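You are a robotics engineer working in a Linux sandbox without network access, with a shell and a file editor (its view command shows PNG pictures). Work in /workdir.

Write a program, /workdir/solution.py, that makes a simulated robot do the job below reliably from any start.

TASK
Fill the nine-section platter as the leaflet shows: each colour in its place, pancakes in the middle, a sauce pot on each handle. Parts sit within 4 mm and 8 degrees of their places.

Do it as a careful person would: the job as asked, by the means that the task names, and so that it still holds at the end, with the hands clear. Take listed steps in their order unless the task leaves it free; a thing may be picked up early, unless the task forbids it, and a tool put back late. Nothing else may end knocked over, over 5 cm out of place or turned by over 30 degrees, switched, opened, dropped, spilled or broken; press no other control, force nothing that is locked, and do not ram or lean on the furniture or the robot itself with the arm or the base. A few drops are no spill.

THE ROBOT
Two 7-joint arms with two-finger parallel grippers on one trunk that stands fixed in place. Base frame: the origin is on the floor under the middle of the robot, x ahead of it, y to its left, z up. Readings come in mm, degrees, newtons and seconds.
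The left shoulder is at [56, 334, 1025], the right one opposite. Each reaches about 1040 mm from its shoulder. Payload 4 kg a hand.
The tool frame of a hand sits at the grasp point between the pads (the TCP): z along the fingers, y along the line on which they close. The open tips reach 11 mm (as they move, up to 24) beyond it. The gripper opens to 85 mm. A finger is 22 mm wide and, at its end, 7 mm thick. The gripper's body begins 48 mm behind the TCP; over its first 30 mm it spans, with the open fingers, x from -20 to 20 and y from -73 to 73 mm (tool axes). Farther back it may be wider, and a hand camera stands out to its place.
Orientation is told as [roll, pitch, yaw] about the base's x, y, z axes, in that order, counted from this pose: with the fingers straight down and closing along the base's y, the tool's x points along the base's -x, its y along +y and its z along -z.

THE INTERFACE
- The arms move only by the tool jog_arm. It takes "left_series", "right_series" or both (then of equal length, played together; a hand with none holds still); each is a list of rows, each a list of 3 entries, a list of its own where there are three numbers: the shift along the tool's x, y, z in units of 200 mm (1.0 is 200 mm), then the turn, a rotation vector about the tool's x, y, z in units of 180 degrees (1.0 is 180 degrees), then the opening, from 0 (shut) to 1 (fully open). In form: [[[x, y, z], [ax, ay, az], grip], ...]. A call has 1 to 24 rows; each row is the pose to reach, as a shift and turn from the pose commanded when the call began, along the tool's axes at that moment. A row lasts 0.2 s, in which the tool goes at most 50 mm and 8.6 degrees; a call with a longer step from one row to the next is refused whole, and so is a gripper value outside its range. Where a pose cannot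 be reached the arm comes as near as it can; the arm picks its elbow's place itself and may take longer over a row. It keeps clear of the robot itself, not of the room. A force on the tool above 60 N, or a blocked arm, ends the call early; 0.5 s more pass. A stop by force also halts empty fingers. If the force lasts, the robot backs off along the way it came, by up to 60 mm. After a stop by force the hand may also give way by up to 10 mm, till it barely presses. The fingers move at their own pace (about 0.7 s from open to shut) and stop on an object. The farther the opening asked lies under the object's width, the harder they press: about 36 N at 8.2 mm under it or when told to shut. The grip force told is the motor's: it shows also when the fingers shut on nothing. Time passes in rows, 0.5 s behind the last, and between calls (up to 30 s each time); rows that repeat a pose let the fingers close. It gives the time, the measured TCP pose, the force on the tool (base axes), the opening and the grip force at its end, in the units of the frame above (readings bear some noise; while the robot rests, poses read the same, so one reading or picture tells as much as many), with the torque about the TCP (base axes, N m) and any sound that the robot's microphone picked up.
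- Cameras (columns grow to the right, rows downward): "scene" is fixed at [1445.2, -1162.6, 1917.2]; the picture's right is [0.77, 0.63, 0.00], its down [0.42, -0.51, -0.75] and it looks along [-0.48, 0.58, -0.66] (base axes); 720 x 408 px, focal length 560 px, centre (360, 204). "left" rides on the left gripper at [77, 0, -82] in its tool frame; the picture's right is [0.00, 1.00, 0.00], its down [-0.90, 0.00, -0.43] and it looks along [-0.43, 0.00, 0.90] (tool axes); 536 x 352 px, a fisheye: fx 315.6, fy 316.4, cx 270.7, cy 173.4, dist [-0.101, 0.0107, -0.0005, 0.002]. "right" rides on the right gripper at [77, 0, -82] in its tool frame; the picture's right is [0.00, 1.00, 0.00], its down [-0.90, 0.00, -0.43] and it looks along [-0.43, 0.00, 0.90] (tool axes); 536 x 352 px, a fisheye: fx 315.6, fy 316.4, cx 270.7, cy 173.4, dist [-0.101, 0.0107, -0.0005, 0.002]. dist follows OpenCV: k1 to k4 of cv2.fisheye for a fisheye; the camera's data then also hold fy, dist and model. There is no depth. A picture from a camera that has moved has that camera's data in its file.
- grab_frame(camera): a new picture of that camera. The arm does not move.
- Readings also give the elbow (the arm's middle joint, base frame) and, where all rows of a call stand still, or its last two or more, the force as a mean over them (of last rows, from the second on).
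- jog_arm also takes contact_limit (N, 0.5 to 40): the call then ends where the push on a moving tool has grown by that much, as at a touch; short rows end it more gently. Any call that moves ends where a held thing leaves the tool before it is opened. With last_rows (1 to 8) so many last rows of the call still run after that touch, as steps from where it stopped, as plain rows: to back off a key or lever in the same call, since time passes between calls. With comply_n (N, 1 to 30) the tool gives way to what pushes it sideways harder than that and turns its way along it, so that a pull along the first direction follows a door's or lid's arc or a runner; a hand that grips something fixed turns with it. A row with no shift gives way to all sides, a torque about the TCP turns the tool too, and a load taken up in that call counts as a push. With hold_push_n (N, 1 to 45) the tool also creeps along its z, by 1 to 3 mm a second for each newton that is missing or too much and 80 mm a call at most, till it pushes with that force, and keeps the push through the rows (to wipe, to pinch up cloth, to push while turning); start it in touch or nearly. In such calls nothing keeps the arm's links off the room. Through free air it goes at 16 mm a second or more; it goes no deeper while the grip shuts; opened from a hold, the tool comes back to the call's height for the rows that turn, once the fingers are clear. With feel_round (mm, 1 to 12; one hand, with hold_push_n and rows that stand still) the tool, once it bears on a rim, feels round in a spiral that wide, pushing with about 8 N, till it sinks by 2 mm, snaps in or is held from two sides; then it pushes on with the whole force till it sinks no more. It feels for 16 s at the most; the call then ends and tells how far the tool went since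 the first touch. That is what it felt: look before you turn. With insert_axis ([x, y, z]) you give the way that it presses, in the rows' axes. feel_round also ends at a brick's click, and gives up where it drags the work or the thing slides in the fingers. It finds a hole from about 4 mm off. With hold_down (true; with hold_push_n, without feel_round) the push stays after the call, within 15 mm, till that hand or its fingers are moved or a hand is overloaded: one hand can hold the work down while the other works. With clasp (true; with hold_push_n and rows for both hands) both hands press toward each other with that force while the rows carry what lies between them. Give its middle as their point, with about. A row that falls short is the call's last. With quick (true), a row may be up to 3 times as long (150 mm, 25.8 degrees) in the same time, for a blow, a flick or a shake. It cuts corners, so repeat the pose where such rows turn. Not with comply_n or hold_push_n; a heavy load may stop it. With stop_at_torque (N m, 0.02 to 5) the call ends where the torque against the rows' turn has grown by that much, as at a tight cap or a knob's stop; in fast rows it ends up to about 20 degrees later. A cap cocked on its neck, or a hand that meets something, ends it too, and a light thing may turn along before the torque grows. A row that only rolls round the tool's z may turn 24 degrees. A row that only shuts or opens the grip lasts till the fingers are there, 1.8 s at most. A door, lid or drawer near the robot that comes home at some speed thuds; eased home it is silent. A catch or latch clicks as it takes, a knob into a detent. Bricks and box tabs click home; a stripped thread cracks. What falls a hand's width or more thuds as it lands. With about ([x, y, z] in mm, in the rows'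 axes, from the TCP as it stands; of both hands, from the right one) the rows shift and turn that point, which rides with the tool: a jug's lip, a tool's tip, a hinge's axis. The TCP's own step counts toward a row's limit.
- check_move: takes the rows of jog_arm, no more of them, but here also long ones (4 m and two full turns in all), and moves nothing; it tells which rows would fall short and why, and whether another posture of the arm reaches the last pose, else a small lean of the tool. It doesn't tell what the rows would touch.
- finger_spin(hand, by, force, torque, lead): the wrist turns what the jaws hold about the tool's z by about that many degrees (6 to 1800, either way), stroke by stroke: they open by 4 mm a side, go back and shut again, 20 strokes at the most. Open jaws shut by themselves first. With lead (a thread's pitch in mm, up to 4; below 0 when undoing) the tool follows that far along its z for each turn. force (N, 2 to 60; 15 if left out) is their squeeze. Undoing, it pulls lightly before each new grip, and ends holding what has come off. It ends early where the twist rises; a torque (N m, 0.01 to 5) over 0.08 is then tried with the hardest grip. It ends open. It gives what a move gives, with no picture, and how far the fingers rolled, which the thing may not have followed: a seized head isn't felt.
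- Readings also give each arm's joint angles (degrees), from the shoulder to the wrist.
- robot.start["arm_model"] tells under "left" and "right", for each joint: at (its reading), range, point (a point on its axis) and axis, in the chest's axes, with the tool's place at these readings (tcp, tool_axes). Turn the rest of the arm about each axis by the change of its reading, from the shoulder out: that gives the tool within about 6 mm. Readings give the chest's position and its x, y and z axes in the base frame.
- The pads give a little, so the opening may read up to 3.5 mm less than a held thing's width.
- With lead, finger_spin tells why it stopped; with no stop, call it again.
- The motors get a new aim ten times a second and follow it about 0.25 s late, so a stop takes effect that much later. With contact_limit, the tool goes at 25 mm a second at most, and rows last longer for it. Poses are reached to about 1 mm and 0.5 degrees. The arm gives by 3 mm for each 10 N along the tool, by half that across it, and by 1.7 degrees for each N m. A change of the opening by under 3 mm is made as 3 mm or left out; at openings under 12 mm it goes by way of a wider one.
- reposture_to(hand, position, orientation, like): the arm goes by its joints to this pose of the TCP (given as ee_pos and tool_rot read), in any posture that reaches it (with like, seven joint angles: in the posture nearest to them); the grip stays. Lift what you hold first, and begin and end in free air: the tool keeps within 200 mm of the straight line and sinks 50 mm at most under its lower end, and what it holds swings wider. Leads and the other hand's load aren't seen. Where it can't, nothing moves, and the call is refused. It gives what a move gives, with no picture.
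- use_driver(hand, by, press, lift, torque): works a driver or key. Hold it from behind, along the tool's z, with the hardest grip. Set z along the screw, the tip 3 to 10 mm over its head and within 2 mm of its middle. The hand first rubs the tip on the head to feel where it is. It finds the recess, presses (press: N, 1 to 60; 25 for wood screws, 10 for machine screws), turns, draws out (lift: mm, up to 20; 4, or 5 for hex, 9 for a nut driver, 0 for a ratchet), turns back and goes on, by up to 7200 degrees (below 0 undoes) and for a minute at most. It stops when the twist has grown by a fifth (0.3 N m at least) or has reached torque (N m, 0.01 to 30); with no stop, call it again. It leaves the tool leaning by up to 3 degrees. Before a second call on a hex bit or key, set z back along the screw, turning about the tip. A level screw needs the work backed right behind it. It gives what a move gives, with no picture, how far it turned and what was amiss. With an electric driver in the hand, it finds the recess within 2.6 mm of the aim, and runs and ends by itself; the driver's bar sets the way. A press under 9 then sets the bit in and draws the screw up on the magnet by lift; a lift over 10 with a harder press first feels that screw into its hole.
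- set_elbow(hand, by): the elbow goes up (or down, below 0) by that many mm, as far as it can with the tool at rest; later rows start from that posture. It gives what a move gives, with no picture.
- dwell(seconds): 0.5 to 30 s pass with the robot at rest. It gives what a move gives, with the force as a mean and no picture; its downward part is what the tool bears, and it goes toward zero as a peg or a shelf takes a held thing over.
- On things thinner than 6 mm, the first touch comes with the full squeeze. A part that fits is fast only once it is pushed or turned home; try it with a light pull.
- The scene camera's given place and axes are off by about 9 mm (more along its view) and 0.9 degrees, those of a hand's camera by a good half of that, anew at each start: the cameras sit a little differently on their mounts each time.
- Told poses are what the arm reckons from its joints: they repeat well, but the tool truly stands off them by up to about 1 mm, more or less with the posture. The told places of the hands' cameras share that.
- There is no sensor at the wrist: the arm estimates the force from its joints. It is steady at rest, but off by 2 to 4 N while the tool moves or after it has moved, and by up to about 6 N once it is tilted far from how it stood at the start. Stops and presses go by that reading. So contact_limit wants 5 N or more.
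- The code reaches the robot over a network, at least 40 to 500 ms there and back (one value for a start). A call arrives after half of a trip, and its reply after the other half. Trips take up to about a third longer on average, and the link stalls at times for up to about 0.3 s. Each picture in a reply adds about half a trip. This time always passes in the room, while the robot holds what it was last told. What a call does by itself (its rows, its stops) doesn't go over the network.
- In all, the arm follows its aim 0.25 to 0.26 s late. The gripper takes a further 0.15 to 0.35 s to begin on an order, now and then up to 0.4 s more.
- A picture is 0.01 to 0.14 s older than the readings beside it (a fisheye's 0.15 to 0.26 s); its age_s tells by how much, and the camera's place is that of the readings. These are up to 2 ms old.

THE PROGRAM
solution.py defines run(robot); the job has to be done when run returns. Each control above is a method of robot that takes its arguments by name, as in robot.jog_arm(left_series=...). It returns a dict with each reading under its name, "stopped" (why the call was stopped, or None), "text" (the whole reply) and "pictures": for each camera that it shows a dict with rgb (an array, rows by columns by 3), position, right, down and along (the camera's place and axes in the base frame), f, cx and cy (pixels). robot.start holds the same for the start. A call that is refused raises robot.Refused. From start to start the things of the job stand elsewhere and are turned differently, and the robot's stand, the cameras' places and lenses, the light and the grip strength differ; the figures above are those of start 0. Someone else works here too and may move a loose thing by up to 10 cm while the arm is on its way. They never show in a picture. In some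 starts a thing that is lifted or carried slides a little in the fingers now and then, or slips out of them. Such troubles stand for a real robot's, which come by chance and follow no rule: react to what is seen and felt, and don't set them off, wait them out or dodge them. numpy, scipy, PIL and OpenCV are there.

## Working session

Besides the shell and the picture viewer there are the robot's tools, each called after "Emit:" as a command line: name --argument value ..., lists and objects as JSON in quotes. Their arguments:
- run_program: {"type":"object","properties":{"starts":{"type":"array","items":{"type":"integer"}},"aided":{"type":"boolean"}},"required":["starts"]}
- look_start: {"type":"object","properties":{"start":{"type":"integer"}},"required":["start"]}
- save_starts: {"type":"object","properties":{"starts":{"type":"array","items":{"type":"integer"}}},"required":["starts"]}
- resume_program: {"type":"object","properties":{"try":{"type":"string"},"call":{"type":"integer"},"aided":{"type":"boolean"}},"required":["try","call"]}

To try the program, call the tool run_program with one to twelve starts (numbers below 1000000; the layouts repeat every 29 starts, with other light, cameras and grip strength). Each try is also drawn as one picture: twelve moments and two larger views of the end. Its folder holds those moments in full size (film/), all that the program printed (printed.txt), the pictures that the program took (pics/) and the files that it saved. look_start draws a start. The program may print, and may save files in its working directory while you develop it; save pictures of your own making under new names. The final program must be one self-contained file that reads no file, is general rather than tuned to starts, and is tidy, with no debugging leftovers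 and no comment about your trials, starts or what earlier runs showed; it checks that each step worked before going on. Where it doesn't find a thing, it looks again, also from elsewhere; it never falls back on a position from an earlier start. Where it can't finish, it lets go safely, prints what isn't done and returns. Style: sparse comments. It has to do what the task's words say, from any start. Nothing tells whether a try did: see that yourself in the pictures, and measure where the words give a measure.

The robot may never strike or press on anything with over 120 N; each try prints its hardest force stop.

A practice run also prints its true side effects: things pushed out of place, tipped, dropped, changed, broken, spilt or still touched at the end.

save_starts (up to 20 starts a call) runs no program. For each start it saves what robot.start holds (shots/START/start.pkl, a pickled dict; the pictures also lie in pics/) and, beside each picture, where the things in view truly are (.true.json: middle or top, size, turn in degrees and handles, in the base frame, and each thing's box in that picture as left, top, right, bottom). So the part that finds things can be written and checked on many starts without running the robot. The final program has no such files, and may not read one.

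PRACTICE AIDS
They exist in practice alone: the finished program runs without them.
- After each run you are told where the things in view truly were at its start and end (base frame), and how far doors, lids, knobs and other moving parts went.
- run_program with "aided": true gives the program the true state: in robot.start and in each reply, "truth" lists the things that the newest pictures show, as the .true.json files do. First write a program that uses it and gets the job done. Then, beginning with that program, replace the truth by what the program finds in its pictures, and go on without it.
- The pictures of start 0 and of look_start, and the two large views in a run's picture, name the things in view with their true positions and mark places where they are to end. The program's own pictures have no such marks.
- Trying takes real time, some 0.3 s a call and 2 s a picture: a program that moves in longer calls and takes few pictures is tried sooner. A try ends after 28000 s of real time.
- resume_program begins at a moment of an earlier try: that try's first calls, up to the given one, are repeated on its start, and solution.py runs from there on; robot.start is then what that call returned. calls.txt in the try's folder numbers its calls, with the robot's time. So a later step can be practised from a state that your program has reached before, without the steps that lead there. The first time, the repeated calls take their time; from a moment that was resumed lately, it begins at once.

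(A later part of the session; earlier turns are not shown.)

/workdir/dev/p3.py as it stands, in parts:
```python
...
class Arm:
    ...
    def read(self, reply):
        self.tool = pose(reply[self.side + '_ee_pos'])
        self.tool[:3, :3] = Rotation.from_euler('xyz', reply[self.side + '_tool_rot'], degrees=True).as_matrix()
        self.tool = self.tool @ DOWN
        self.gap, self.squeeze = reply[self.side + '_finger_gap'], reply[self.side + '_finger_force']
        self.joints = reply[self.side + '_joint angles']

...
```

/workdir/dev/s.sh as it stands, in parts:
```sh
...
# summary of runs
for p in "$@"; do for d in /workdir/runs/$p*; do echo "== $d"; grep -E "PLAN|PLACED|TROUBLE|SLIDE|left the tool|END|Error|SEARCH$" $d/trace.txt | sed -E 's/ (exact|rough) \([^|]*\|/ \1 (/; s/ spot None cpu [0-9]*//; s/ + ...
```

Emit:
run_program --starts '[45,82,65,106,141,30,60,90]'

```text
start 45: the program ran to its end; ended at 781 s after 425 calls; force stops 0; side effects: none; picture: runs/011_start45/film.png
truly, at the start (base frame, mm): lacquer platter middle [722.0, -61.0, 861.0], turned -87.0 degrees; cucumber dish middle [739.0, -415.0, 871.0], turned 92.0 degrees; egg yolk dish middle [653.0, -415.0, 871.0], turned -89.0 degrees; beef dish middle [653.0, -320.0, 871.0], turned -90.0 degrees; egg white dish middle [703.0, 390.0, 871.0], turned 97.0 degrees; red pepper dish middle [739.0, -510.0, 871.0], turned -87.0 degrees; mushroom dish middle [653.0, -510.0, 871.0], turned -94.0 degrees; carrot dish middle [618.0, 379.0, 871.0], turned 100.0 degrees; red cabbage dish middle [739.0, -320.0, 871.0], turned -90.0 degrees; eight-sided dish middle [736.0, 197.0, 877.0], turned -83.0 degrees; pancake stack middle [722.0, 313.0, 867.0], turned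 -83.0 degrees; mustard pot middle [656.0, 241.0, 868.0], turned 71.0 degrees; soy sauce pot middle [651.0, 169.0, 868.0], turned 70.0 degrees; small cream tray middle [673.0, 290.0, 856.0], turned -83.0 degrees
truly, at the end (base frame, mm): lacquer platter middle [722.0, -62.0, 861.0], turned -87.0 degrees; cucumber dish middle [781.0, -58.0, 872.0], turned -86.0 degrees; egg yolk dish middle [762.0, -18.0, 872.0], turned -41.0 degrees; beef dish middle [719.0, -2.0, 872.0], turned 3.0 degrees; egg white dish middle [677.0, -23.0, 872.0], turned 49.0 degrees; red pepper dish middle [663.0, -65.0, 872.0], turned 93.0 degrees; mushroom dish middle [683.0, -106.0, 872.0], turned 138.0 degrees; carrot dish middle [726.0, -121.0, 872.0], turned -176.0 degrees; red cabbage dish middle [767.0, -101.0, 872.0], turned -131.0 degrees; eight-sided dish middle [723.0, -61.0, 878.0], turned -177.0 degrees; pancake stack middle [723.0, -59.0, 898.0], turned -122.0 degrees; mustard pot middle [714.0, 59.0, 869.0], turned 15.0 degrees; soy sauce pot middle [731.0, -182.0, 869.0], turned 13.0 degrees; small green tray middle [696.0, -415.0, 856.0], turned -90.0 degrees; small cream tray middle [673.0, 290.0, 856.0], turned -83.0 degrees
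truly, parts that move: camping stove knob turns from 0 (shut) to 150 (open) degrees: 0 at the start, 0 to 0 on the way, 0 at the end; canister lever turns from 0 (shut) to 45 (open) degrees: 0 at the start, 0 to 0 on the way, 0 at the end; middle island drawer slides from 0 (shut) to 359 (open) mm: 0 at the start, 0 to 0 on the way, 0 at the end; left island drawer slides from 0 (shut) to 359 (open) mm: 0 at the start, 0 to 0 on the way, 0 at the end; rice cooker cook button slides from 0 (shut) to 3 (open) mm: -0 at the start, -0 to -0 on the way, -0 at the end; rice cooker cancel button slides from 0 (shut) to 3 (open) mm: -0 at the start, -0 to -0 on the way, -0 at the end; kitchen scale tare button slides from 0 (shut) to 2 (open) mm: -0 at the start, -0 to -0 on the way, -0 at the end
egg white: it is not in the fingers as it was
pancakes: it is not in the fingers as it was
pancakes: not between the fingers
pancakes: not between the fingers
pancakes: not between the fingers
pancakes: it is not in the fingers as it was
pancakes: it is not in the fingers as it was
The platter is filled.

start 82: the program ran to its end; ended at 653 s after 281 calls; force stops 0; side effects: none; picture: runs/011_start82/film.png
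truly, at the start (base frame, mm): lacquer platter middle [649.0, 198.0, 861.0], turned 173.0 degrees; cucumber dish middle [739.0, -215.0, 871.0], turned 92.0 degrees; egg yolk dish middle [653.0, -215.0, 871.0], turned -89.0 degrees; beef dish middle [653.0, -120.0, 871.0], turned -90.0 degrees; egg white dish middle [717.0, 600.0, 871.0], turned 92.0 degrees; red pepper dish middle [739.0, -310.0, 871.0], turned -87.0 degrees; mushroom dish middle [653.0, -310.0, 871.0], turned -94.0 degrees; carrot dish middle [631.0, 597.0, 871.0], turned 95.0 degrees; red cabbage dish middle [739.0, -120.0, 871.0], turned -90.0 degrees; eight-sided dish middle [732.0, 405.0, 877.0], turned -88.0 degrees; pancake stack middle [729.0, 521.0, 867.0], turned -88.0 degrees; mustard pot middle [623.0, 477.0, 868.0], turned -163.0 degrees; soy sauce pot middle [623.0, 393.0, 868.0], turned 110.0 degrees; small green tray middle [696.0, -215.0, 856.0], turned -90.0 degrees; small cream tray middle [677.0, 503.0, 856.0], turned -88.0 degrees; middle island drawer middle [564.0, -50.0, 713.0], slid to 0.0 (shut 0.0, open 359.0)
truly, at the end (base frame, mm): lacquer platter middle [651.0, 198.0, 861.0], turned 172.0 degrees; cucumber dish middle [642.0, 140.0, 872.0], turned 171.0 degrees; egg yolk dish middle [685.0, 151.0, 872.0], turned -144.0 degrees; beef dish middle [709.0, 189.0, 872.0], turned -99.0 degrees; egg white dish middle [698.0, 233.0, 872.0], turned -53.0 degrees; red pepper dish middle [659.0, 257.0, 872.0], turned -8.0 degrees; mushroom dish middle [615.0, 246.0, 872.0], turned 37.0 degrees; carrot dish middle [592.0, 207.0, 872.0], turned 82.0 degrees; red cabbage dish middle [603.0, 162.0, 872.0], turned 127.0 degrees; eight-sided dish middle [651.0, 197.0, 878.0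], turned -144.0 degrees; pancake stack middle [651.0, 197.0, 898.0], turned -125.0 degrees; mustard pot middle [770.0, 180.0, 869.0], turned 159.0 degrees; soy sauce pot middle [530.0, 216.0, 869.0], turned 87.0 degrees; leaflet middle [696.0, -582.0, 983.0], turned -90.0 degrees; small cream tray middle [677.0, 503.0, 856.0], turned -88.0 degrees
truly, parts that move: middle island drawer slides from 0 (shut) to 359 (open) mm: 0 at the start, 0 to 0 on the way, 0 at the end; left island drawer slides from 0 (shut) to 359 (open) mm: 0 at the start, 0 to 0 on the way, 0 at the end; right island drawer slides from 0 (shut) to 359 (open) mm: 0 at the start, 0 to 0 on the way, 0 at the end; kitchen scale tare button slides from 0 (shut) to 2 (open) mm: -0 at the start, -0 to -0 on the way, -0 at the end; camping stove knob turns from 0 (shut) to 150 (open) degrees: 0 at the start, 0 to 0 on the way, 0 at the end; canister lever turns from 0 (shut) to 45 (open) degrees: 0 at the start, 0 to 0 on the way, 0 at the end; rice cooker cook button slides from 0 (shut) to 3 (open) mm: -0 at the start, -0 to -0 on the way, -0 at the end; rice cooker cancel button slides from 0 (shut) to 3 (open) mm: -0 at the start, -0 to -0 on the way, -0 at the end
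The platter is filled.

start 65: the program ran to its end; ended at 635 s after 310 calls; force stops 0; side effects: none; picture: runs/011_start65/film.png
truly, at the start (base frame, mm): lacquer platter middle [650.0, 49.0, 861.0], turned -1.0 degrees; cucumber dish middle [715.0, -322.0, 871.0], turned 85.0 degrees; egg yolk dish middle [630.0, -312.0, 871.0], turned -96.0 degrees; beef dish middle [641.0, -218.0, 871.0], turned -97.0 degrees; egg white dish middle [716.0, 448.0, 871.0], turned 90.0 degrees; red pepper dish middle [703.0, -417.0, 871.0], turned -94.0 degrees; mushroom dish middle [606.0, -406.0, 871.0], turned -127.0 degrees; carrot dish middle [630.0, 447.0, 871.0], turned 93.0 degrees; red cabbage dish middle [727.0, -228.0, 871.0], turned -97.0 degrees; eight-sided dish middle [669.0, 243.0, 877.0], turned 107.0 degrees; pancake stack middle [726.0, 370.0, 867.0], turned -89.0 degrees; mustard pot middle [679.0, 313.0, 868.0], turned -89.0 degrees; soy sauce pot middle [626.0, 364.0, 868.0], turned -89.0 degrees
truly, at the end (base frame, mm): lacquer platter middle [652.0, 49.0, 861.0], turned -1.0 degrees; cucumber dish middle [651.0, -11.0, 872.0], turned 179.0 degrees; egg yolk dish middle [692.0, 6.0, 872.0], turned -136.0 degrees; beef dish middle [711.0, 48.0, 872.0], turned -91.0 degrees; egg white dish middle [694.0, 90.0, 872.0], turned -46.0 degrees; red pepper dish middle [652.0, 108.0, 872.0], turned -1.0 degrees; mushroom dish middle [610.0, 91.0, 872.0], turned 44.0 degrees; carrot dish middle [592.0, 50.0, 872.0], turned 89.0 degrees; red cabbage dish middle [609.0, 7.0, 872.0], turned 134.0 degrees; eight-sided dish middle [652.0, 49.0, 878.0], turned 179.0 degrees; pancake stack middle [652.0, 49.0, 898.0], turned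 -165.0 degrees; mustard pot middle [772.0, 47.0, 869.0], turned -105.0 degrees; soy sauce pot middle [530.0, 50.0, 869.0], turned -105.0 degrees; leaflet middle [657.0, -716.0, 983.0], turned -84.0 degrees; small cream tray middle [674.0, 353.0, 856.0], turned -89.0 degrees; small green tray middle [672.0, -317.0, 856.0], turned -97.0 degrees
truly, parts that move: kitchen scale tare button slides from 0 (shut) to 2 (open) mm: -0 at the start, -0 to -0 on the way, -0 at the end; camping stove knob turns from 0 (shut) to 150 (open) degrees: 0 at the start, 0 to 0 on the way, 0 at the end; canister lever turns from 0 (shut) to 45 (open) degrees: 0 at the start, 0 to 0 on the way, 0 at the end; middle island drawer slides from 0 (shut) to 359 (open) mm: 0 at the start, 0 to 0 on the way, 0 at the end; left island drawer slides from 0 (shut) to 359 (open) mm: 0 at the start, 0 to 0 on the way, 0 at the end; rice cooker cook button slides from 0 (shut) to 3 (open) mm: -0 at the start, -0 to -0 on the way, -0 at the end; rice cooker cancel button slides from 0 (shut) to 3 (open) mm: -0 at the start, -0 to -0 on the way, -0 at the end
egg yolk: the fingers met something
The platter is filled.

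start 106: the program ran to its end; ended at 580 s after 289 calls; force stops 0; side effects: none; picture: runs/011_start106/film.png
truly, at the start (base frame, mm): lacquer platter middle [664.0, -5.0, 861.0], turned -122.0 degrees; cucumber dish middle [739.0, -365.0, 871.0], turned 92.0 degrees; egg yolk dish middle [653.0, -365.0, 871.0], turned -89.0 degrees; beef dish middle [661.0, -262.0, 871.0], turned 178.0 degrees; egg white dish middle [739.0, 450.0, 871.0], turned 89.0 degrees; red pepper dish middle [739.0, -460.0, 871.0], turned -87.0 degrees; mushroom dish middle [653.0, -460.0, 871.0], turned -94.0 degrees; carrot dish middle [653.0, 450.0, 871.0], turned 93.0 degrees; red cabbage dish middle [739.0, -270.0, 871.0], turned -90.0 degrees; eight-sided dish middle [747.0, 255.0, 877.0], turned -90.0 degrees; pancake stack middle [748.0, 371.0, 867.0], turned -90.0 degrees; mustard pot middle [701.0, 315.0, 868.0], turned -90.0 degrees; soy sauce pot middle [643.0, 344.0, 868.0], turned 90.0 degrees
truly, at the end (base frame, mm): lacquer platter middle [666.0, -8.0, 861.0], turned -122.0 degrees; cucumber dish middle [716.0, -40.0, 872.0], turned -122.0 degrees; egg yolk dish middle [724.0, 5.0, 872.0], turned -77.0 degrees; beef dish middle [698.0, 42.0, 872.0], turned -32.0 degrees; egg white dish middle [653.0, 50.0, 872.0], turned 13.0 degrees; red pepper dish middle [616.0, 24.0, 872.0], turned 58.0 degrees; mushroom dish middle [609.0, -21.0, 872.0], turned 103.0 degrees; carrot dish middle [635.0, -57.0, 872.0], turned 148.0 degrees; red cabbage dish middle [680.0, -64.0, 872.0], turned -167.0 degrees; eight-sided dish middle [668.0, -8.0, 878.0], turned -77.0 degrees; pancake stack middle [666.0, -8.0, 898.0], turned 132.0 degrees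; soy sauce pot middle [602.0, -110.0, 869.0], turned -17.0 degrees; small green tray middle [696.0, -365.0, 856.0], turned -90.0 degrees; small cream tray middle [696.0, 355.0, 856.0], turned -90.0 degrees; leaflet middle [696.0, -732.0, 983.0], turned -90.0 degrees
truly, parts that move: right island drawer slides from 0 (shut) to 359 (open) mm: 0 at the start, 0 to 0 on the way, 0 at the end; kitchen scale tare button slides from 0 (shut) to 2 (open) mm: -0 at the start, -0 to -0 on the way, -0 at the end; camping stove knob turns from 0 (shut) to 150 (open) degrees: 0 at the start, 0 to 0 on the way, 0 at the end; canister lever turns from 0 (shut) to 45 (open) degrees: 0 at the start, 0 to 0 on the way, 0 at the end; middle island drawer slides from 0 (shut) to 359 (open) mm: 0 at the start, 0 to 0 on the way, 0 at the end; left island drawer slides from 0 (shut) to 359 (open) mm: 0 at the start, 0 to 0 on the way, 0 at the end; rice cooker cook button slides from 0 (shut) to 3 (open) mm: -0 at the start, -0 to -0 on the way, -0 at the end; rice cooker cancel button slides from 0 (shut) to 3 (open) mm: -0 at the start, -0 to -0 on the way, -0 at the end
pancakes: it did not come up
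The platter is filled.

start 141: the program ran to its end; ended at 705 s after 343 calls; force stops 0; side effects: none; picture: runs/011_start141/film.png
truly, at the start (base frame, mm): lacquer platter middle [706.0, -49.0, 861.0], turned -78.0 degrees; cucumber dish middle [717.0, -397.0, 871.0], turned 91.0 degrees; egg yolk dish middle [630.0, -396.0, 871.0], turned -90.0 degrees; beef dish middle [635.0, -288.0, 871.0], turned -93.0 degrees; egg white dish middle [734.0, 398.0, 871.0], turned 85.0 degrees; red pepper dish middle [715.0, -492.0, 871.0], turned -87.0 degrees; mushroom dish middle [629.0, -491.0, 871.0], turned -94.0 degrees; carrot dish middle [649.0, 422.0, 871.0], turned -5.0 degrees; red cabbage dish middle [717.0, -302.0, 871.0], turned -90.0 degrees; eight-sided dish middle [728.0, 203.0, 877.0], turned -94.0 degrees; pancake stack middle [744.0, 310.0, 867.0], turned 60.0 degrees; mustard pot middle [635.0, 190.0, 868.0], turned 32.0 degrees; soy sauce pot middle [650.0, 268.0, 868.0], turned -49.0 degrees; small cream tray middle [684.0, 307.0, 856.0], turned -94.0 degrees; small green tray middle [674.0, -396.0, 856.0], turned -91.0 degrees
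truly, at the end (base frame, mm): lacquer platter middle [706.0, -49.0, 861.0], turned -78.0 degrees; cucumber dish middle [763.0, -37.0, 872.0], turned -78.0 degrees; egg yolk dish middle [739.0, 0.0, 872.0], turned -33.0 degrees; beef dish middle [694.0, 9.0, 872.0], turned 12.0 degrees; egg white dish middle [657.0, -16.0, 872.0], turned 57.0 degrees; red pepper dish middle [648.0, -62.0, 872.0], turned 102.0 degrees; mushroom dish middle [673.0, -99.0, 872.0], turned 147.0 degrees; carrot dish middle [718.0, -107.0, 872.0], turned -168.0 degrees; red cabbage dish middle [755.0, -81.0, 872.0], turned -123.0 degrees; eight-sided dish middle [706.0, -50.0, 878.0], turned -168.0 degrees; pancake stack middle [705.0, -49.0, 898.0], turned -52.0 degrees; mustard pot middle [680.0, 70.0, 869.0], turned -16.0 degrees; soy sauce pot middle [730.0, -168.0, 869.0], turned -113.0 degrees; small green tray middle [674.0, -396.0, 856.0], turned -91.0 degrees; small cream tray middle [684.0, 307.0, 856.0], turned -94.0 degrees
truly, parts that move: kitchen scale tare button slides from 0 (shut) to 2 (open) mm: -0 at the start, -0 to -0 on the way, -0 at the end; camping stove knob turns from 0 (shut) to 150 (open) degrees: 0 at the start, 0 to 0 on the way, 0 at the end; canister lever turns from 0 (shut) to 45 (open) degrees: 0 at the start, 0 to 0 on the way, 0 at the end; rice cooker cook button slides from 0 (shut) to 3 (open) mm: -0 at the start, -0 to -0 on the way, -0 at the end; rice cooker cancel button slides from 0 (shut) to 3 (open) mm: -0 at the start, -0 to -0 on the way, -0 at the end
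pancakes: it did not come up
pancakes: not between the fingers
The platter is filled.

start 30: the program ran to its end; ended at 591 s after 276 calls; force stops 0; side effects: none; picture: runs/011_start30/film.png
truly, at the start (base frame, mm): lacquer platter middle [653.0, -5.0, 861.0], turned 109.0 degrees; cucumber dish middle [739.0, -365.0, 871.0], turned 92.0 degrees; egg yolk dish middle [653.0, -365.0, 871.0], turned -89.0 degrees; beef dish middle [653.0, -270.0, 871.0], turned -90.0 degrees; egg white dish middle [720.0, 451.0, 871.0], turned 89.0 degrees; red pepper dish middle [739.0, -460.0, 871.0], turned -87.0 degrees; mushroom dish middle [653.0, -460.0, 871.0], turned -94.0 degrees; carrot dish middle [634.0, 451.0, 871.0], turned 92.0 degrees; red cabbage dish middle [739.0, -270.0, 871.0], turned -90.0 degrees; eight-sided dish middle [697.0, 251.0, 877.0], turned -87.0 degrees; pancake stack middle [729.0, 372.0, 867.0], turned -90.0 degrees; mustard pot middle [682.0, 316.0, 868.0], turned -90.0 degrees; soy sauce pot middle [611.0, 305.0, 868.0], turned -36.0 degrees; small cream tray middle [677.0, 356.0, 856.0], turned -90.0 degrees
truly, at the end (base frame, mm): lacquer platter middle [652.0, -5.0, 861.0], turned 108.0 degrees; cucumber dish middle [596.0, -23.0, 872.0], turned 109.0 degrees; egg yolk dish middle [626.0, -59.0, 872.0], turned 153.0 degrees; beef dish middle [671.0, -61.0, 872.0], turned -162.0 degrees; egg white dish middle [705.0, -31.0, 872.0], turned -116.0 degrees; red pepper dish middle [709.0, 14.0, 872.0], turned -71.0 degrees; mushroom dish middle [679.0, 48.0, 872.0], turned -27.0 degrees; carrot dish middle [633.0, 50.0, 872.0], turned 18.0 degrees; red cabbage dish middle [600.0, 21.0, 872.0],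 turned 63.0 degrees; eight-sided dish middle [653.0, -6.0, 878.0], turned -72.0 degrees; pancake stack middle [653.0, -6.0, 898.0], turned -132.0 degrees; mustard pot middle [690.0, -120.0, 869.0], turned -147.0 degrees; soy sauce pot middle [614.0, 109.0, 869.0], turned -93.0 degrees; small cream tray middle [677.0, 356.0, 856.0], turned -90.0 degrees; small green tray middle [696.0, -365.0, 856.0], turned -90.0 degrees; leaflet middle [696.0, -732.0, 983.0], turned -90.0 degrees
truly, parts that move: right island drawer slides from 0 (shut) to 359 (open) mm: 0 at the start, 0 to 0 on the way, 0 at the end; kitchen scale tare button slides from 0 (shut) to 2 (open) mm: -0 at the start, -0 to -0 on the way, -0 at the end; camping stove knob turns from 0 (shut) to 150 (open) degrees: 0 at the start, 0 to 0 on the way, 0 at the end; canister lever turns from 0 (shut) to 45 (open) degrees: 0 at the start, 0 to 0 on the way, 0 at the end; middle island drawer slides from 0 (shut) to 359 (open) mm: 0 at the start, 0 to 0 on the way, 0 at the end; left island drawer slides from 0 (shut) to 359 (open) mm: 0 at the start, 0 to 0 on the way, 0 at the end; rice cooker cook button slides from 0 (shut) to 3 (open) mm: -0 at the start, -0 to -0 on the way, -0 at the end; rice cooker cancel button slides from 0 (shut) to 3 (open) mm: -0 at the start, -0 to -0 on the way, -0 at the end
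The platter is filled.

start 60: the program ran to its end; ended at 580 s after 273 calls; force stops 0; side effects: none; picture: runs/011_start60/film.png
truly, at the start (base frame, mm): lacquer platter middle [648.0, -19.0, 861.0], turned 136.0 degrees; cucumber dish middle [739.0, -365.0, 871.0], turned 92.0 degrees; egg yolk dish middle [653.0, -365.0, 871.0], turned -89.0 degrees; beef dish middle [653.0, -270.0, 871.0], turned -90.0 degrees; egg white dish middle [739.0, 450.0, 871.0], turned 89.0 degrees; red pepper dish middle [739.0, -460.0, 871.0], turned -87.0 degrees; mushroom dish middle [653.0, -460.0, 871.0], turned -94.0 degrees; carrot dish middle [653.0, 450.0, 871.0], turned 93.0 degrees; red cabbage dish middle [739.0, -270.0, 871.0], turned -90.0 degrees; eight-sided dish middle [747.0, 255.0, 877.0], turned -90.0 degrees; pancake stack middle [748.0, 371.0, 867.0], turned -90.0 degrees; mustard pot middle [701.0, 315.0, 868.0], turned -90.0 degrees; soy sauce pot middle [648.0, 367.0, 868.0], turned -90.0 degrees; small cream tray middle [696.0, 355.0, 856.0], turned -90.0 degrees; small green tray middle [696.0, -365.0, 856.0], turned -90.0 degrees; canister lever middle [829.0, -113.0, 912.0], turned to 0.0 degrees (shut 0.0, open 45.0)
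truly, at the end (base frame, mm): lacquer platter middle [648.0, -20.0, 861.0], turned 136.0 degrees; cucumber dish middle [607.0, -63.0, 872.0], turned 136.0 degrees; egg yolk dish middle [650.0, -78.0, 872.0], turned -179.0 degrees; beef dish middle [691.0, -62.0, 872.0], turned -134.0 degrees; egg white dish middle [708.0, -20.0, 872.0], turned -89.0 degrees; red pepper dish middle [689.0, 23.0, 872.0], turned -44.0 degrees; mushroom dish middle [648.0, 39.0, 872.0], turned 1.0 degrees; carrot dish middle [606.0, 21.0, 872.0], turned 46.0 degrees; red cabbage dish middle [589.0, -21.0, 872.0], turned 91.0 degrees; eight-sided dish middle [649.0, -21.0, 878.0], turned -134.0 degrees; pancake stack middle [648.0, -21.0, 898.0], turned -119.0 degrees; mustard pot middle [735.0, -104.0, 869.0], turned -134.0 degrees; soy sauce pot middle [562.0, 64.0, 869.0], turned -119.0 degrees; small green tray middle [696.0, -365.0, 856.0], turned -90.0 degrees; small cream tray middle [696.0, 355.0, 856.0], turned -90.0 degrees; leaflet middle [696.0, -732.0, 983.0], turned -90.0 degrees
truly, parts that move: canister lever turns from 0 (shut) to 45 (open) degrees: 0 at the start, 0 to 0 on the way, 0 at the end; camping stove knob turns from 0 (shut) to 150 (open) degrees: 0 at the start, 0 to 0 on the way, 0 at the end; rice cooker cook button slides from 0 (shut) to 3 (open) mm: -0 at the start, -0 to -0 on the way, -0 at the end; rice cooker cancel button slides from 0 (shut) to 3 (open) mm: -0 at the start, -0 to -0 on the way, -0 at the end; kitchen scale tare button slides from 0 (shut) to 2 (open) mm: -0 at the start, -0 to -0 on the way, -0 at the end
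The platter is filled.

start 90: the program ran to its end; ended at 675 s after 325 calls; force stops 0; side effects: none; picture: runs/011_start90/film.png
truly, at the start (base frame, mm): lacquer platter middle [633.0, 16.0, 861.0], turned -167.0 degrees; cucumber dish middle [712.0, -303.0, 871.0], turned 85.0 degrees; egg yolk dish middle [626.0, -293.0, 871.0], turned -96.0 degrees; beef dish middle [638.0, -199.0, 871.0], turned -97.0 degrees; egg white dish middle [714.0, 500.0, 871.0], turned 89.0 degrees; red pepper dish middle [700.0, -398.0, 871.0], turned -94.0 degrees; mushroom dish middle [615.0, -387.0, 871.0], turned -100.0 degrees; carrot dish middle [628.0, 502.0, 871.0], turned 92.0 degrees; red cabbage dish middle [723.0, -209.0, 871.0], turned -97.0 degrees; eight-sided dish middle [718.0, 305.0, 877.0], turned -91.0 degrees; pancake stack middle [721.0, 421.0, 867.0], turned -91.0 degrees; mustard pot middle [646.0, 346.0, 868.0], turned 163.0 degrees; soy sauce pot middle [621.0, 419.0, 868.0], turned -91.0 degrees; small green tray middle [669.0, -298.0, 856.0], turned -97.0 degrees; small cream tray middle [669.0, 406.0, 856.0], turned -91.0 degrees; middle island drawer middle [564.0, -150.0, 713.0], slid to 0.0 (shut 0.0, open 359.0)
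truly, at the end (base frame, mm): lacquer platter middle [633.0, 15.0, 861.0], turned -167.0 degrees; cucumber dish middle [620.0, 73.0, 872.0], turned 13.0 degrees; egg yolk dish middle [583.0, 46.0, 872.0], turned 58.0 degrees; beef dish middle [576.0, 2.0, 872.0], turned 103.0 degrees; egg white dish middle [601.0, -35.0, 872.0], turned 148.0 degrees; red pepper dish middle [646.0, -43.0, 872.0], turned -167.0 degrees; mushroom dish middle [683.0, -16.0, 872.0], turned -122.0 degrees; carrot dish middle [690.0, 28.0, 872.0], turned -77.0 degrees; red cabbage dish middle [665.0, 65.0, 872.0], turned -32.0 degrees; eight-sided dish middle [633.0, 16.0, 878.0], turned -167.0 degrees; pancake stack middle [632.0, 14.0, 898.0], turned -142.0 degrees; mustard pot middle [515.0, -12.0, 869.0], turned 164.0 degrees; soy sauce pot middle [752.0, 42.0, 869.0], turned -108.0 degrees; leaflet middle [674.0, -684.0, 983.0], turned -93.0 degrees; small cream tray middle [669.0, 406.0, 856.0], turned -91.0 degrees; small green tray middle [669.0, -298.0, 856.0], turned -97.0 degrees
truly, parts that move: middle island drawer slides from 0 (shut) to 359 (open) mm: 0 at the start, 0 to 0 on the way, 0 at the end; right island drawer slides from 0 (shut) to 359 (open) mm: 0 at the start, 0 to 0 on the way, 0 at the end; kitchen scale tare button slides from 0 (shut) to 2 (open) mm: -0 at the start, -0 to -0 on the way, -0 at the end; camping stove knob turns from 0 (shut) to 150 (open) degrees: 0 at the start, 0 to 0 on the way, 0 at the end; canister lever turns from 0 (shut) to 45 (open) degrees: 0 at the start, 0 to 0 on the way, 0 at the end; left island drawer slides from 0 (shut) to 359 (open) mm: 0 at the start, 0 to 0 on the way, 0 at the end; rice cooker cook button slides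 from 0 (shut) to 3 (open) mm: -0 at the start, -0 to -0 on the way, -0 at the end; rice cooker cancel button slides from 0 (shut) to 3 (open) mm: -0 at the start, -0 to -0 on the way, -0 at the end
red pepper: it did not come up
pancakes: the grip missed
pancakes: it is not in the fingers as it was
The platter is filled.
```

```bash
cd /workdir && ls runs/011_start45 && python3 dev/chk.py <<'E'
45 ; lacquer platter middle [722.0, -62.0, 861.0], turned -87.0 degrees; cucumber dish middle [781.0, -58.0, 872.0], turned -86.0 degrees; egg yolk dish middle [762.0, -18.0, 872.0], turned -41.0 degrees; beef dish middle [719.0, -2.0, 872.0], turned 3.0 degrees; egg white dish middle [677.0, -23.0, 872.0], turned 49.0 degrees; red pepper dish middle [663.0, -65.0, 872.0], turned 93.0 degrees; mushroom dish middle [683.0, -106.0, 872.0], turned 138.0 degrees; carrot dish middle [726.0, -121.0, 872.0], turned -176.0 degrees; red cabbage dish middle [767.0, -101.0, 872.0], turned -131.0 degrees; eight-sided dish middle [723.0, -61.0, 878.0], turned -177.0 degrees; pancake stack middle [723.0, -59.0, 898.0], turned -122.0 degrees; mustard pot middle [714.0, 59.0, 869.0], turned 15.0 degrees; soy sauce pot middle [731.0, -182.0, 869.0], turned 13.0 degrees
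82 ; lacquer platter middle [651.0, 198.0, 861.0], turned 172.0 degrees; cucumber dish middle [642.0, 140.0, 872.0], turned 171.0 degrees; egg yolk dish middle [685.0, 151.0, 872.0], turned -144.0 degrees; beef dish middle [709.0, 189.0, 872.0], turned -99.0 degrees; egg white dish middle [698.0, 233.0, 872.0], turned -53.0 degrees; red pepper dish middle [659.0, 257.0, 872.0], turned -8.0 degrees; mushroom dish middle [615.0, 246.0, 872.0], turned 37.0 degrees; carrot dish middle [592.0, 207.0, 872.0], turned 82.0 degrees; red cabbage dish middle [603.0, 162.0, 872.0], turned 127.0 degrees; eight-sided dish middle [651.0, 197.0, 878.0], turned -144.0 degrees; pancake stack middle [651.0, 197.0, 898.0], turned -125.0 degrees; mustard pot middle [770.0, 180.0, 869.0], turned 159.0 degrees; soy sauce pot middle [530.0, 216.0, 869.0], turned 87.0 degrees
90 ; lacquer platter middle [633.0, 15.0, 861.0], turned -167.0 degrees; cucumber dish middle [620.0, 73.0, 872.0], turned 13.0 degrees; egg yolk dish middle [583.0, 46.0, 872.0], turned 58.0 degrees; beef dish middle [576.0, 2.0, 872.0], turned 103.0 degrees; egg white dish middle [601.0, -35.0, 872.0], turned 148.0 degrees; red pepper dish middle [646.0, -43.0, 872.0], turned -167.0 degrees; mushroom dish middle [683.0, -16.0, 872.0], turned -122.0 degrees; carrot dish middle [690.0, 28.0, 872.0], turned -77.0 degrees; red cabbage dish middle [665.0, 65.0, 872.0], turned -32.0 degrees; eight-sided dish middle [633.0, 16.0, 878.0], turned -167.0 degrees; pancake stack middle [632.0, 14.0, 898.0], turned -142.0 degrees; mustard pot middle [515.0, -12.0, 869.0], turned 164.0 degrees; soy sauce pot middle [752.0, 42.0, 869.0], turned -108.0 degrees
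E
for s in 45 82 65 106 141 30 60 90; do echo "== $s"; grep -E "TROUBLE|left the t|rough" runs/011_start$s/trace.txt | sed -E 's/ +/ /g; s/ j3.*stopped/ stopped/' | cut -c1-140; grep INSPECTED runs/011_start$s/trace.txt | tail -1 | python3 -c "
import sys,re,numpy as np
l=sys.stdin.read(); v=[(m[0],np.array(list(map(float,m[1].split())))) for m in re.findall(r\"'([a-z -]+) \[([^\]]*)\]\",l)]
print('own estimate: n',len(v),'max',max((round(float(np.hypot(*a[:2])),1),n) for n,a in v))"; done
```

```text
calls.txt
film
film.png
log.pkl
pics
printed.txt
solution.py
trace.txt
45 max xy 3.2 (pancake stack) z 0 yaw 1 OK
82 max xy 1.7 (mustard pot) z 0 yaw 1 OK
90 max xy 1.4 (pancake stack) z 0 yaw 0 OK
== 45
173 355 TROUBLE egg white: it is not in the fingers as it was
227 461 l jog (722.5 312.4 892.5|-179.9 t0.3) gap 40.7 1.2 F [0.7, 0.1, -1.6] stopped in row 1 (left hand): the held thing left the tool; is
231 468 TROUBLE pancakes: it is not in the fingers as it was
258 510 TROUBLE pancakes: not between the fingers
299 573 TROUBLE pancakes: not between the fingers
315 594 TROUBLE pancakes: not between the fingers
330 617 TROUBLE pancakes: it is not in the fingers as it was
358 662 TROUBLE pancakes: it is not in the fingers as it was
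own estimate: n 12 max (1.4, 'pancakes')
== 82
220 526 l jog (727.5 520.9 893.5|-164.8 t5.0) gap 41.1 2.5 F [0.6, -0.9, 1.8] stopped in row 1 (left hand): the held thing left the tool; is
own estimate: n 12 max (1.1, 'pancakes')
== 65
 85 201 TROUBLE egg yolk: the fingers met something
 95 226 PLAN cucumber right rough (15.9 -5.2 32.8|22.5 t0.0) from (716.0 -322.9 852.3|174.9 t0.0) spot (704.0 -100.0 849.9|150.0 t0.0) cpu 1
 95 226 PLAN egg yolk right rough (15.9 -5.2 32.8|-157.5 t0.0) from (636.0 -347.6 852.3|-5.6 t0.0) spot (512.0 -148.0 849.9|0.0 t0.0) cpu 16
161 362 PLAN cucumber right rough (15.9 -5.2 32.8|22.5 t0.0) from (716.0 -322.9 852.3|174.9 t0.0) spot (704.0 -100.0 849.9|150.0 t0.0) cpu 1
own estimate: n 12 max (0.9, 'mushroom')
== 106
202 416 l jog 15 (746.9 370.2 895.2|179.7 t5.0) gap 42.3 8.4 F [-0.7, 0.2, 1.8] stopped in row 1 (left hand): the held thing left the tool; 
202 416 TROUBLE pancakes: it did not come up
own estimate: n 12 max (1.4, 'egg white')
== 141
214 447 l jog 15 (745.1 309.5 907.9|135.0 t0.2) gap 40.9 2.4 F [-2.1, -2.3, -1.8] stopped in row 3 (left hand): the held thing left the tool
214 447 TROUBLE pancakes: it did not come up
231 481 TROUBLE pancakes: not between the fingers
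own estimate: n 12 max (1.2, 'beef')
== 30
208 454 l jog (728.5 371.8 893.0|-180.0 t0.3) gap 41.5 1.2 F [0.1, 1.7, -0.3] stopped in row 1 (left hand): the held thing left the tool; is
own estimate: n 12 max (3.0, 'egg white')
== 60
own estimate: n 12 max (1.8, 'mushroom')
== 90
128 279 r jog 15 (699.5 -397.9 924.4|-93.7 t0.4) gap 50.0 0.1 F [-0.3, -1.3, -1.4] stopped in row 5 (right hand): the held thing left the to
128 279 TROUBLE red pepper: it did not come up
217 459 TROUBLE pancakes: the grip missed
231 489 l jog 15 (720.9 420.0 900.6|-165.1 t5.0) gap 40.5 1.4 F [0.6, 0.0, 0.2] stopped in row 2 (left hand): the held thing left the tool; 
231 489 TROUBLE pancakes: it did not come up
234 497 TROUBLE pancakes: it is not in the fingers as it was
own estimate: n 12 max (1.4, 'eight-sid')
```

```bash
cd /workdir && awk '$1>=221 && $1<=385' runs/011_start45/trace.txt | grep -E "pancakes|gap 4|gap 3|SEARCH$|SET_D" | sed -E 's/ +/ /g; s/ F \[.*stopped/ stopped/; s/ F \[.*//' | cut -c1-135
```

```text
221 451 PLAN pancakes left exact (0.0 0.0 39.2|0.0 t0.0) from (721.7 312.9 854.3|180.0 t0.0) spot None cpu 19
223 455 fit pancakes OK q0.74 n62 d [-0.2 0.7 -0.5] [-0. -0. 0.] (721.9 312.1 853.8|180.0 t0.0)
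223 455 fit pancakes OK q0.80 n62 d [ 0.2 0.5 -0.8] [-0.8 -1.1 0. ] (721.5 312.4 853.5|180.0 t1.4)
226 459 fit pancakes OK q0.79 n64 d [ 0.3 -0.6 0.4] [0. 0. 0.] (721.6 312.8 854.2|180.0 t0.0)
227 461 l jog (722.5 312.4 892.5|-179.9 t0.3) gap 40.7 1.2 stopped in row 1 (left hand): the held thing left the tool; is now the measu
228 462 l jog (722.5 312.5 892.5|-179.8 t0.3) gap 41.2 1.8
229 465 l jog 15 (722.0 312.5 954.5|-179.8 t0.3) gap 41.2 1.2
230 468 l jog (573.2 -41.0 954.7|138.3 t0.5) gap 41.2 0.9
231 468 fit pancakes OK q0.50 n47 d [-0.5 -0.1 -0.3] [0. 0. 0.] (573.1 -40.3 916.2|138.1 t0.3)
231 468 fit pancakes OK q0.60 n47 d [ 0.2 0.1 -0.8] [ 0. -2.1 0. ] (572.5 -39.9 915.6|138.1 t2.3)
231 468 TROUBLE pancakes: it is not in the fingers as it was
237 480 PLAN pancakes right exact (0.0 0.0 39.2|0.0 t0.0) from (573.3 -39.9 916.7|-146.9 t0.3) spot None cpu 20
239 483 fit pancakes FAIL q0.42 n59 d [-4.8 -0.6 -1. ] [-0. 0. 0.] (577.1 -36.8 915.7|-146.9 t0.3)
239 483 fit pancakes FAIL q0.39 n60 d [-5. -0.7 -2. ] [-1. 2.7 0. ] (577.2 -36.6 914.7|-146.9 t3.1)
241 484 find [] MISSING ['pancakes']
241 484 SEARCH
243 486 fit pancakes FAIL q0.37 n57 d [-6.5 -0.7 -1.6] [0. 0. 0.] (578.1 -36.0 914.8|-146.9 t0.3)
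243 486 fit pancakes FAIL q0.33 n59 d [-6.1 -0.6 -3.5] [-0.3 1.1 0. ] (577.9 -36.2 912.9|-146.8 t1.3)
243 486 find [] MISSING ['pancakes']
245 490 fit pancakes OK q0.47 n59 d [-1. 5.3 -1.6] [ 0. -0. 0.] (576.8 -44.0 914.7|-146.9 t0.3)
245 490 fit pancakes OK q0.49 n57 d [ 2.2 6.8 -3.9] [1.4 0. 0. ] (574.9 -47.0 912.4|-146.8 t1.2)
245 490 PLAN pancakes right exact (0.0 0.0 39.2|0.0 t0.0) from (576.8 -44.1 914.7|-146.9 t0.0) spot None cpu 20
248 495 fit pancakes FAIL q0.40 n57 d [-7.2 -2.2 -1.8] [-0. 0. -0.] (581.6 -38.3 912.9|-146.9 t0.0)
248 495 fit pancakes OK q0.50 n57 d [-8.6 -2.2 -4.6] [ 0.1 2.9 -0. ] (582.8 -37.6 910.1|-146.9 t2.9)
250 497 find [] MISSING ['pancakes']
250 497 SEARCH
252 499 fit pancakes FAIL q0.36 n57 d [-5.3 -1.7 -1.3] [-0. 0. 0.] (580.3 -39.9 913.2|-146.9 t0.0)
252 499 fit pancakes OK q0.48 n60 d [-7.9 -1.3 -3.5] [ 0.7 2.3 -0. ] (582.7 -38.8 911.1|-146.9 t2.4)
252 499 find [] MISSING ['pancakes']
254 502 fit pancakes OK q0.50 n54 d [ 1.8 1.3 -0.7] [ 0. -0. 0.] (575.9 -46.3 913.9|-146.9 t0.0)
254 502 fit pancakes OK q0.50 n58 d [ 1. 4.9 -3.3] [ 2. -0.5 0. ] (578.6 -48.8 911.3|-146.9 t2.1)
258 510 fit pancakes FAIL q0.29 n61 d [ 0.7 -0.9 1.2] [-0. -0. 0.] (574.9 -45.9 915.1|-146.9 t0.0)
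258 510 fit pancakes FAIL q0.28 n64 d [-1.5 -1. -4.2] [-1.1 1.2 -0. ] (576.6 -44.7 909.7|-146.9 t1.7)
258 510 TROUBLE pancakes: not between the fingers
277 536 PLAN pancakes right exact (-1.6 0.0 40.0|0.0 t5.0) from (576.0 -46.3 914.5|-146.9 t0.0) spot None cpu 22
281 547 fit pancakes FAIL q0.30 n59 d [-7.3 -2.6 -2.1] [-0. 0. 0.] (580.7 -40.2 912.3|-146.9 t0.0)
281 547 fit pancakes FAIL q0.33 n61 d [-8.9 -2.8 -5.9] [-1.9 3.1 0. ] (582.0 -39.1 908.6|-146.9 t3.7)
283 548 find [] MISSING ['pancakes']
283 548 SEARCH
285 550 fit pancakes FAIL q0.42 n56 d [-7.2 -1.6 -1.8] [-0. 0. 0.] (581.1 -40.9 912.4|-146.9 t0.0)
285 550 fit pancakes FAIL q0.40 n53 d [-9.4 -1.5 -3.6] [-0.6 3.4 0. ] (583.0 -39.9 910.6|-146.9 t3.5)
285 550 find [] MISSING ['pancakes']
287 554 fit pancakes OK q0.52 n57 d [ 1.5 4.2 -1.2] [ 0. -0. 0.] (577.0 -50.6 913.0|-146.9 t0.0)
287 554 fit pancakes OK q0.51 n61 d [ 1.6 4.9 -1.4] [ 3. -0. 0.] (577.4 -51.1 912.8|-146.9 t3.0)
287 554 PLAN pancakes right exact (-1.6 0.0 40.0|0.0 t5.0) from (577.0 -50.6 913.0|-146.9 t0.0) spot None cpu 23
289 558 fit pancakes FAIL q0.32 n59 d [-5.3 -4.2 -1.6] [-0. 0. 0.] (579.1 -44.2 911.4|-146.9 t0.0)
289 558 fit pancakes FAIL q0.30 n61 d [-6.1 -4.6 -4.7] [-1.5 2.8 -0. ] (579.6 -43.4 908.3|-146.9 t3.1)
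291 560 find [] MISSING ['pancakes']
291 560 SEARCH
293 562 fit pancakes FAIL q0.29 n56 d [-6.5 -2.7 -1.6] [-0. 0. 0.] (581.0 -44.9 911.1|-146.9 t0.0)
293 562 fit pancakes FAIL q0.37 n57 d [-9.2 -3.7 -4.4] [-0.8 3.7 -0. ] (582.7 -42.6 908.3|-146.9 t3.8)
293 562 find [] MISSING ['pancakes']
295 566 fit pancakes OK q0.52 n56 d [ 0.3 2.1 -1.2] [ 0. -0. 0.] (577.9 -52.6 911.5|-146.9 t0.0)
295 566 fit pancakes OK q0.52 n55 d [ 0.8 1.1 -2.1] [-0.9 -0.8 -0. ] (577.0 -52.0 910.6|-146.9 t1.2)
299 573 fit pancakes FAIL q0.42 n61 d [-0.7 0.3 -1.3] [-0. -0. -0.] (578.7 -52.4 910.2|-146.9 t0.0)
299 573 fit pancakes OK q0.47 n63 d [ 0.6 -0.5 0.6] [-0.5 -1.8 -0. ] (577.1 -52.6 912.1|-146.9 t1.9)
299 573 TROUBLE pancakes: not between the fingers
303 577 PLAN pancakes right exact (1.6 0.0 40.0|0.0 t5.0) from (577.7 -53.1 911.5|-146.9 t0.0) spot None cpu 24
305 579 fit pancakes FAIL q0.35 n56 d [-6.4 -3.6 -1.6] [-0. 0. 0.] (581.1 -46.5 909.9|-146.9 t0.0)
305 579 fit pancakes FAIL q0.40 n59 d [-8.5 -5.3 -3.7] [-2.1 4. -0. ] (582.0 -44.0 907.8|-146.9 t4.5)
307 581 find [] MISSING ['pancakes']
307 581 SEARCH
309 582 fit pancakes FAIL q0.29 n59 d [-5.5 -3.6 -1. ] [-0. 0. -0.] (580.6 -46.6 910.8|-146.9 t0.0)
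309 582 fit pancakes FAIL q0.36 n60 d [-8.7 -4.5 -4.1] [-1.6 4. 0. ] (582.8 -44.1 907.8|-146.9 t4.3)
309 582 find [] MISSING ['pancakes']
311 586 fit pancakes OK q0.54 n54 d [-0.7 1.6 -0.2] [ 0. 0. -0.] (579.4 -53.6 911.6|-146.9 t0.0)
311 586 fit pancakes OK q0.52 n53 d [-0.7 0.9 -1.1] [1.2 0.7 0. ] (579.1 -53.0 910.7|-146.9 t1.3)
315 594 fit pancakes FAIL q0.38 n62 d [ 0.7 -0.4 0.1] [-0. -0. 0.] (578.5 -53.7 911.7|-146.9 t0.0)
315 594 fit pancakes FAIL q0.35 n61 d [ 0.4 -0.8 0. ] [-1. -0.2 0. ] (578.6 -53.1 911.7|-146.9 t1.0)
315 594 TROUBLE pancakes: not between the fingers
319 598 PLAN pancakes left exact (1.6 0.0 40.0|0.0 t5.0) from (579.6 -53.1 911.7|138.1 t0.0) spot None cpu 24
322 607 fit pancakes OK q0.50 n49 d [-0.6 -1.8 -0.1] [-0. -0. -0.] (581.2 -52.2 911.7|138.1 t0.0)
322 607 fit pancakes OK q0.53 n59 d [ 1.5 -2.2 0.8] [-0.4 -0.2 0. ] (579.9 -50.5 912.5|138.1 t0.4)
325 610 fit pancakes OK q0.57 n55 d [-1.5 0.4 -2.8] [-0. 0. -0.] (582.1 -53.5 908.9|138.1 t0.0)
325 610 fit pancakes OK q0.57 n59 d [-1. -0.3 -4.1] [-1.4 0.1 -0. ] (582.2 -52.7 907.6|138.1 t1.4)
327 614 l jog (581.4 -52.0 949.2|138.2 t5.0) gap 39.9 0.1
328 615 l jog 15 (581.1 -52.0 957.5|138.2 t5.0) gap 39.9 0.0
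329 617 l jog (572.8 -37.7 957.0|138.2 t5.0) gap 39.9 0.0
330 617 fit pancakes FAIL q0.24 n47 d [-0.6 -0. -0.3] [0. 0. 0.] (573.9 -39.6 916.4|138.1 t0.0)
330 617 fit pancakes FAIL q0.40 n52 d [-12. 0.2 -9.4] [0.1 4.3 0. ] (582.3 -47.3 907.2|138.1 t4.3)
330 617 fit pancakes OK q0.59 n50 d [-11.4 0.6 -15. ] [-0.1 9.3 0. ] (581.6 -47.3 901.7|138.1 t9.3)
330 617 TROUBLE pancakes: it is not in the fingers as it was
350 650 PLAN pancakes left exact (-1.6 0.0 40.0|0.0 t5.0) from (572.3 -40.1 916.4|78.2 t0.0) spot None cpu 26
352 655 fit pancakes OK q0.47 n61 d [-6.2 0.8 -1.8] [ 0. 0. -0.] (570.2 -46.0 914.6|78.2 t0.0)
352 655 fit pancakes OK q0.56 n61 d [-5.9 -0. -4.4] [ 0.1 1.4 -0. ] (571.1 -45.9 912.0|78.2 t1.4)
355 659 fit pancakes OK q0.52 n65 d [ 0.2 -1.2 0.4] [ 0. -0. 0.] (571.4 -46.1 915.0|78.2 t0.0)
355 659 fit pancakes FAIL q0.44 n61 d [-0.9 0.4 -7.8] [ 0.6 -0.9 -0. ] (569.6 -46.8 906.8|78.2 t1.1)
356 660 l jog (569.9 -47.6 955.1|78.2 t5.0) gap 39.9 0.1
357 662 l jog (570.5 -41.9 956.7|62.9 t5.1) gap 39.9 0.1
358 662 fit pancakes FAIL q0.36 n47 d [-1.2 0.1 -0.9] [ 0. 0.1 -0. ] (571.8 -41.8 915.7|62.9 t0.0)
358 662 fit pancakes OK q0.53 n49 d [-5.4 -0.2 -8.9] [-0.1 -2.1 0. ] (570.1 -45.7 907.6|62.9 t2.2)
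358 662 TROUBLE pancakes: it is not in the fingers as it was
363 673 PLAN pancakes right exact (0.0 0.0 39.2|0.0 t0.0) from (573.6 -40.5 916.9|-147.2 t0.1) spot None cpu 26
365 675 fit pancakes FAIL q0.44 n56 d [-6.7 0.4 -1.8] [-0. 0. 0.] (579.4 -37.2 915.1|-147.2 t0.1)
365 675 fit pancakes FAIL q0.37 n59 d [-6.4 0.1 -3.5] [0. 3. 0.] (579.0 -37.2 913.4|-147.2 t3.1)
367 677 find [] MISSING ['pancakes']
367 677 SEARCH
369 679 fit pancakes FAIL q0.41 n59 d [-5.4 -0.7 -1.6] [0. 0. 0.] (577.4 -37.0 915.0|-147.2 t0.1)
369 679 fit pancakes OK q0.49 n56 d [-7.2 -0.7 -4.8] [-0.3 1.5 0. ] (579.0 -36.0 911.8|-147.2 t1.6)
369 679 find [] MISSING ['pancakes']
371 682 fit pancakes OK q0.49 n57 d [ 1.2 5.9 -1.4] [0. 0. 0.] (575.5 -46.1 915.2|-147.2 t0.1)
371 682 fit pancakes OK q0.51 n56 d [ 0.3 5.6 -4.1] [0.4 0.3 0. ] (576.0 -45.4 912.4|-147.2 t0.6)
378 696 l jog (646.2 170.7 894.9|164.9 t11.8) gap 41.6 20.0
379 701 l jog 15 (645.9 170.7 995.3|164.9 t11.8) gap 41.6 20.3
380 704 l jog (579.1 -157.5 996.4|108.1 t12.1) gap 41.6 20.0
382 706 l jog (579.1 -156.9 910.8|107.6 t11.8) gap 41.6 19.9
383 708 l jog 7.0 (578.4 -157.1 896.0|107.6 t11.9) gap 41.6 19.9
384 710 l jog (578.4 -156.8 894.6|107.6 t11.9) gap 48.7 0.1
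385 712 l jog (578.4 -156.7 961.4|107.6 t11.9) gap 48.7 0.1
```

```bash
cd /workdir && for f in runs/01[01]_*/trace.txt; do echo -n "$(echo $f | cut -d/ -f2): "; awk '/PLAN/{p=($4=="pancakes")} p&&/ gap (39|4[0-9])\./{for(i=1;i<=NF;i++) if($i=="gap") printf "%s/%s%s ", $(i+1), $(i+2), (/left the/?"!":"")} /PLAN pancakes/{printf "| "}' $f | cut -c1-230; echo; done; sed -n '203,210p' runs/011_start30/calls.txt | cut -c1-120
cp solution.py dev/solution_keep.py
cat > solution.py <<'E'
def run(robot):
    def g(w):
        r=robot.jog_arm(left_series=[[[0,0,0],[0,0,0],w/85]])
        r2=robot.dwell(seconds=0.5)
        print(w, r['left_finger_gap'], r['left_finger_force'], r2['left_finger_gap'], r2['left_finger_force'], (r['stopped'] or '')[:60])
    for w in (43,50,42,50,41,50,40,50,39,50,38,50,37,50,36,50,34,50,40,50): g(w)
    robot.grab_frame(camera='left')
    for w in (28,50,40,56): g(w)
    robot.grab_frame(camera='left')
    robot.jog_arm(left_series=[[[0,0,-0.1*k],[0,0,0],56/85] for k in (1,2,3)])
E
```

```text
010_start145: | 41.1/2.4 41.1/3.1 40.7/2.7 40.7/2.8 40.7/3.2 

010_start34: | 39.2/4.2! 39.6/4.3 39.6/4.5 39.6/4.1 39.6/4.3 

010_start42: | | 41.6/3.8 41.6/3.4 41.6/3.2 41.6/3.3 41.6/3.5 

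011_start106: | 40.5/16.1 42.3/8.4! 41.2/3.4 41.2/3.4 41.2/3.9 41.2/4.0 | 41.6/2.9 41.6/3.2 41.6/3.0 41.6/4.0 41.6/2.6 49.9/0.1 49.9/0.2 

011_start141: | 41.3/2.4 40.9/2.4! 40.9/2.9 40.9/2.2 40.9/2.7 40.9/2.3 | | | 41.3/2.5 40.9/2.0 40.9/2.3 40.9/2.1 40.9/2.0 

011_start30: | 41.5/1.2! 41.3/1.8 41.3/1.1 41.3/1.7 41.3/1.5 41.3/1.7 

011_start45: | 40.7/1.2! 41.2/1.8 41.2/1.2 41.2/0.9 | | | | | | 39.9/0.1 39.9/0.0 39.9/0.0 | 39.9/0.1 39.9/0.1 | 

011_start60: | 41.3/4.4 41.0/3.3 41.0/3.5 41.0/3.3 41.0/2.9 

011_start65: | 41.2/2.8 41.2/2.3 41.2/2.9 41.2/2.8 41.2/2.5 

011_start82: | 41.1/2.5! 41.1/2.5 41.1/2.8 41.1/2.9 41.1/2.1 41.1/2.6 

011_start90: | | 40.0/4.7 40.5/1.4! 40.5/1.5 40.5/0.7 | | 40.8/3.6 40.5/3.1 40.5/2.6 40.5/2.9 40.5/2.7 

203 446.7 s jog_arm
204 446.9 s grab_frame
205 448.7 s jog_arm
206 451.0 s jog_arm
207 451.2 s grab_frame
208 453.5 s jog_arm
209 454.4 s jog_arm
210 458.0 s jog_arm
```

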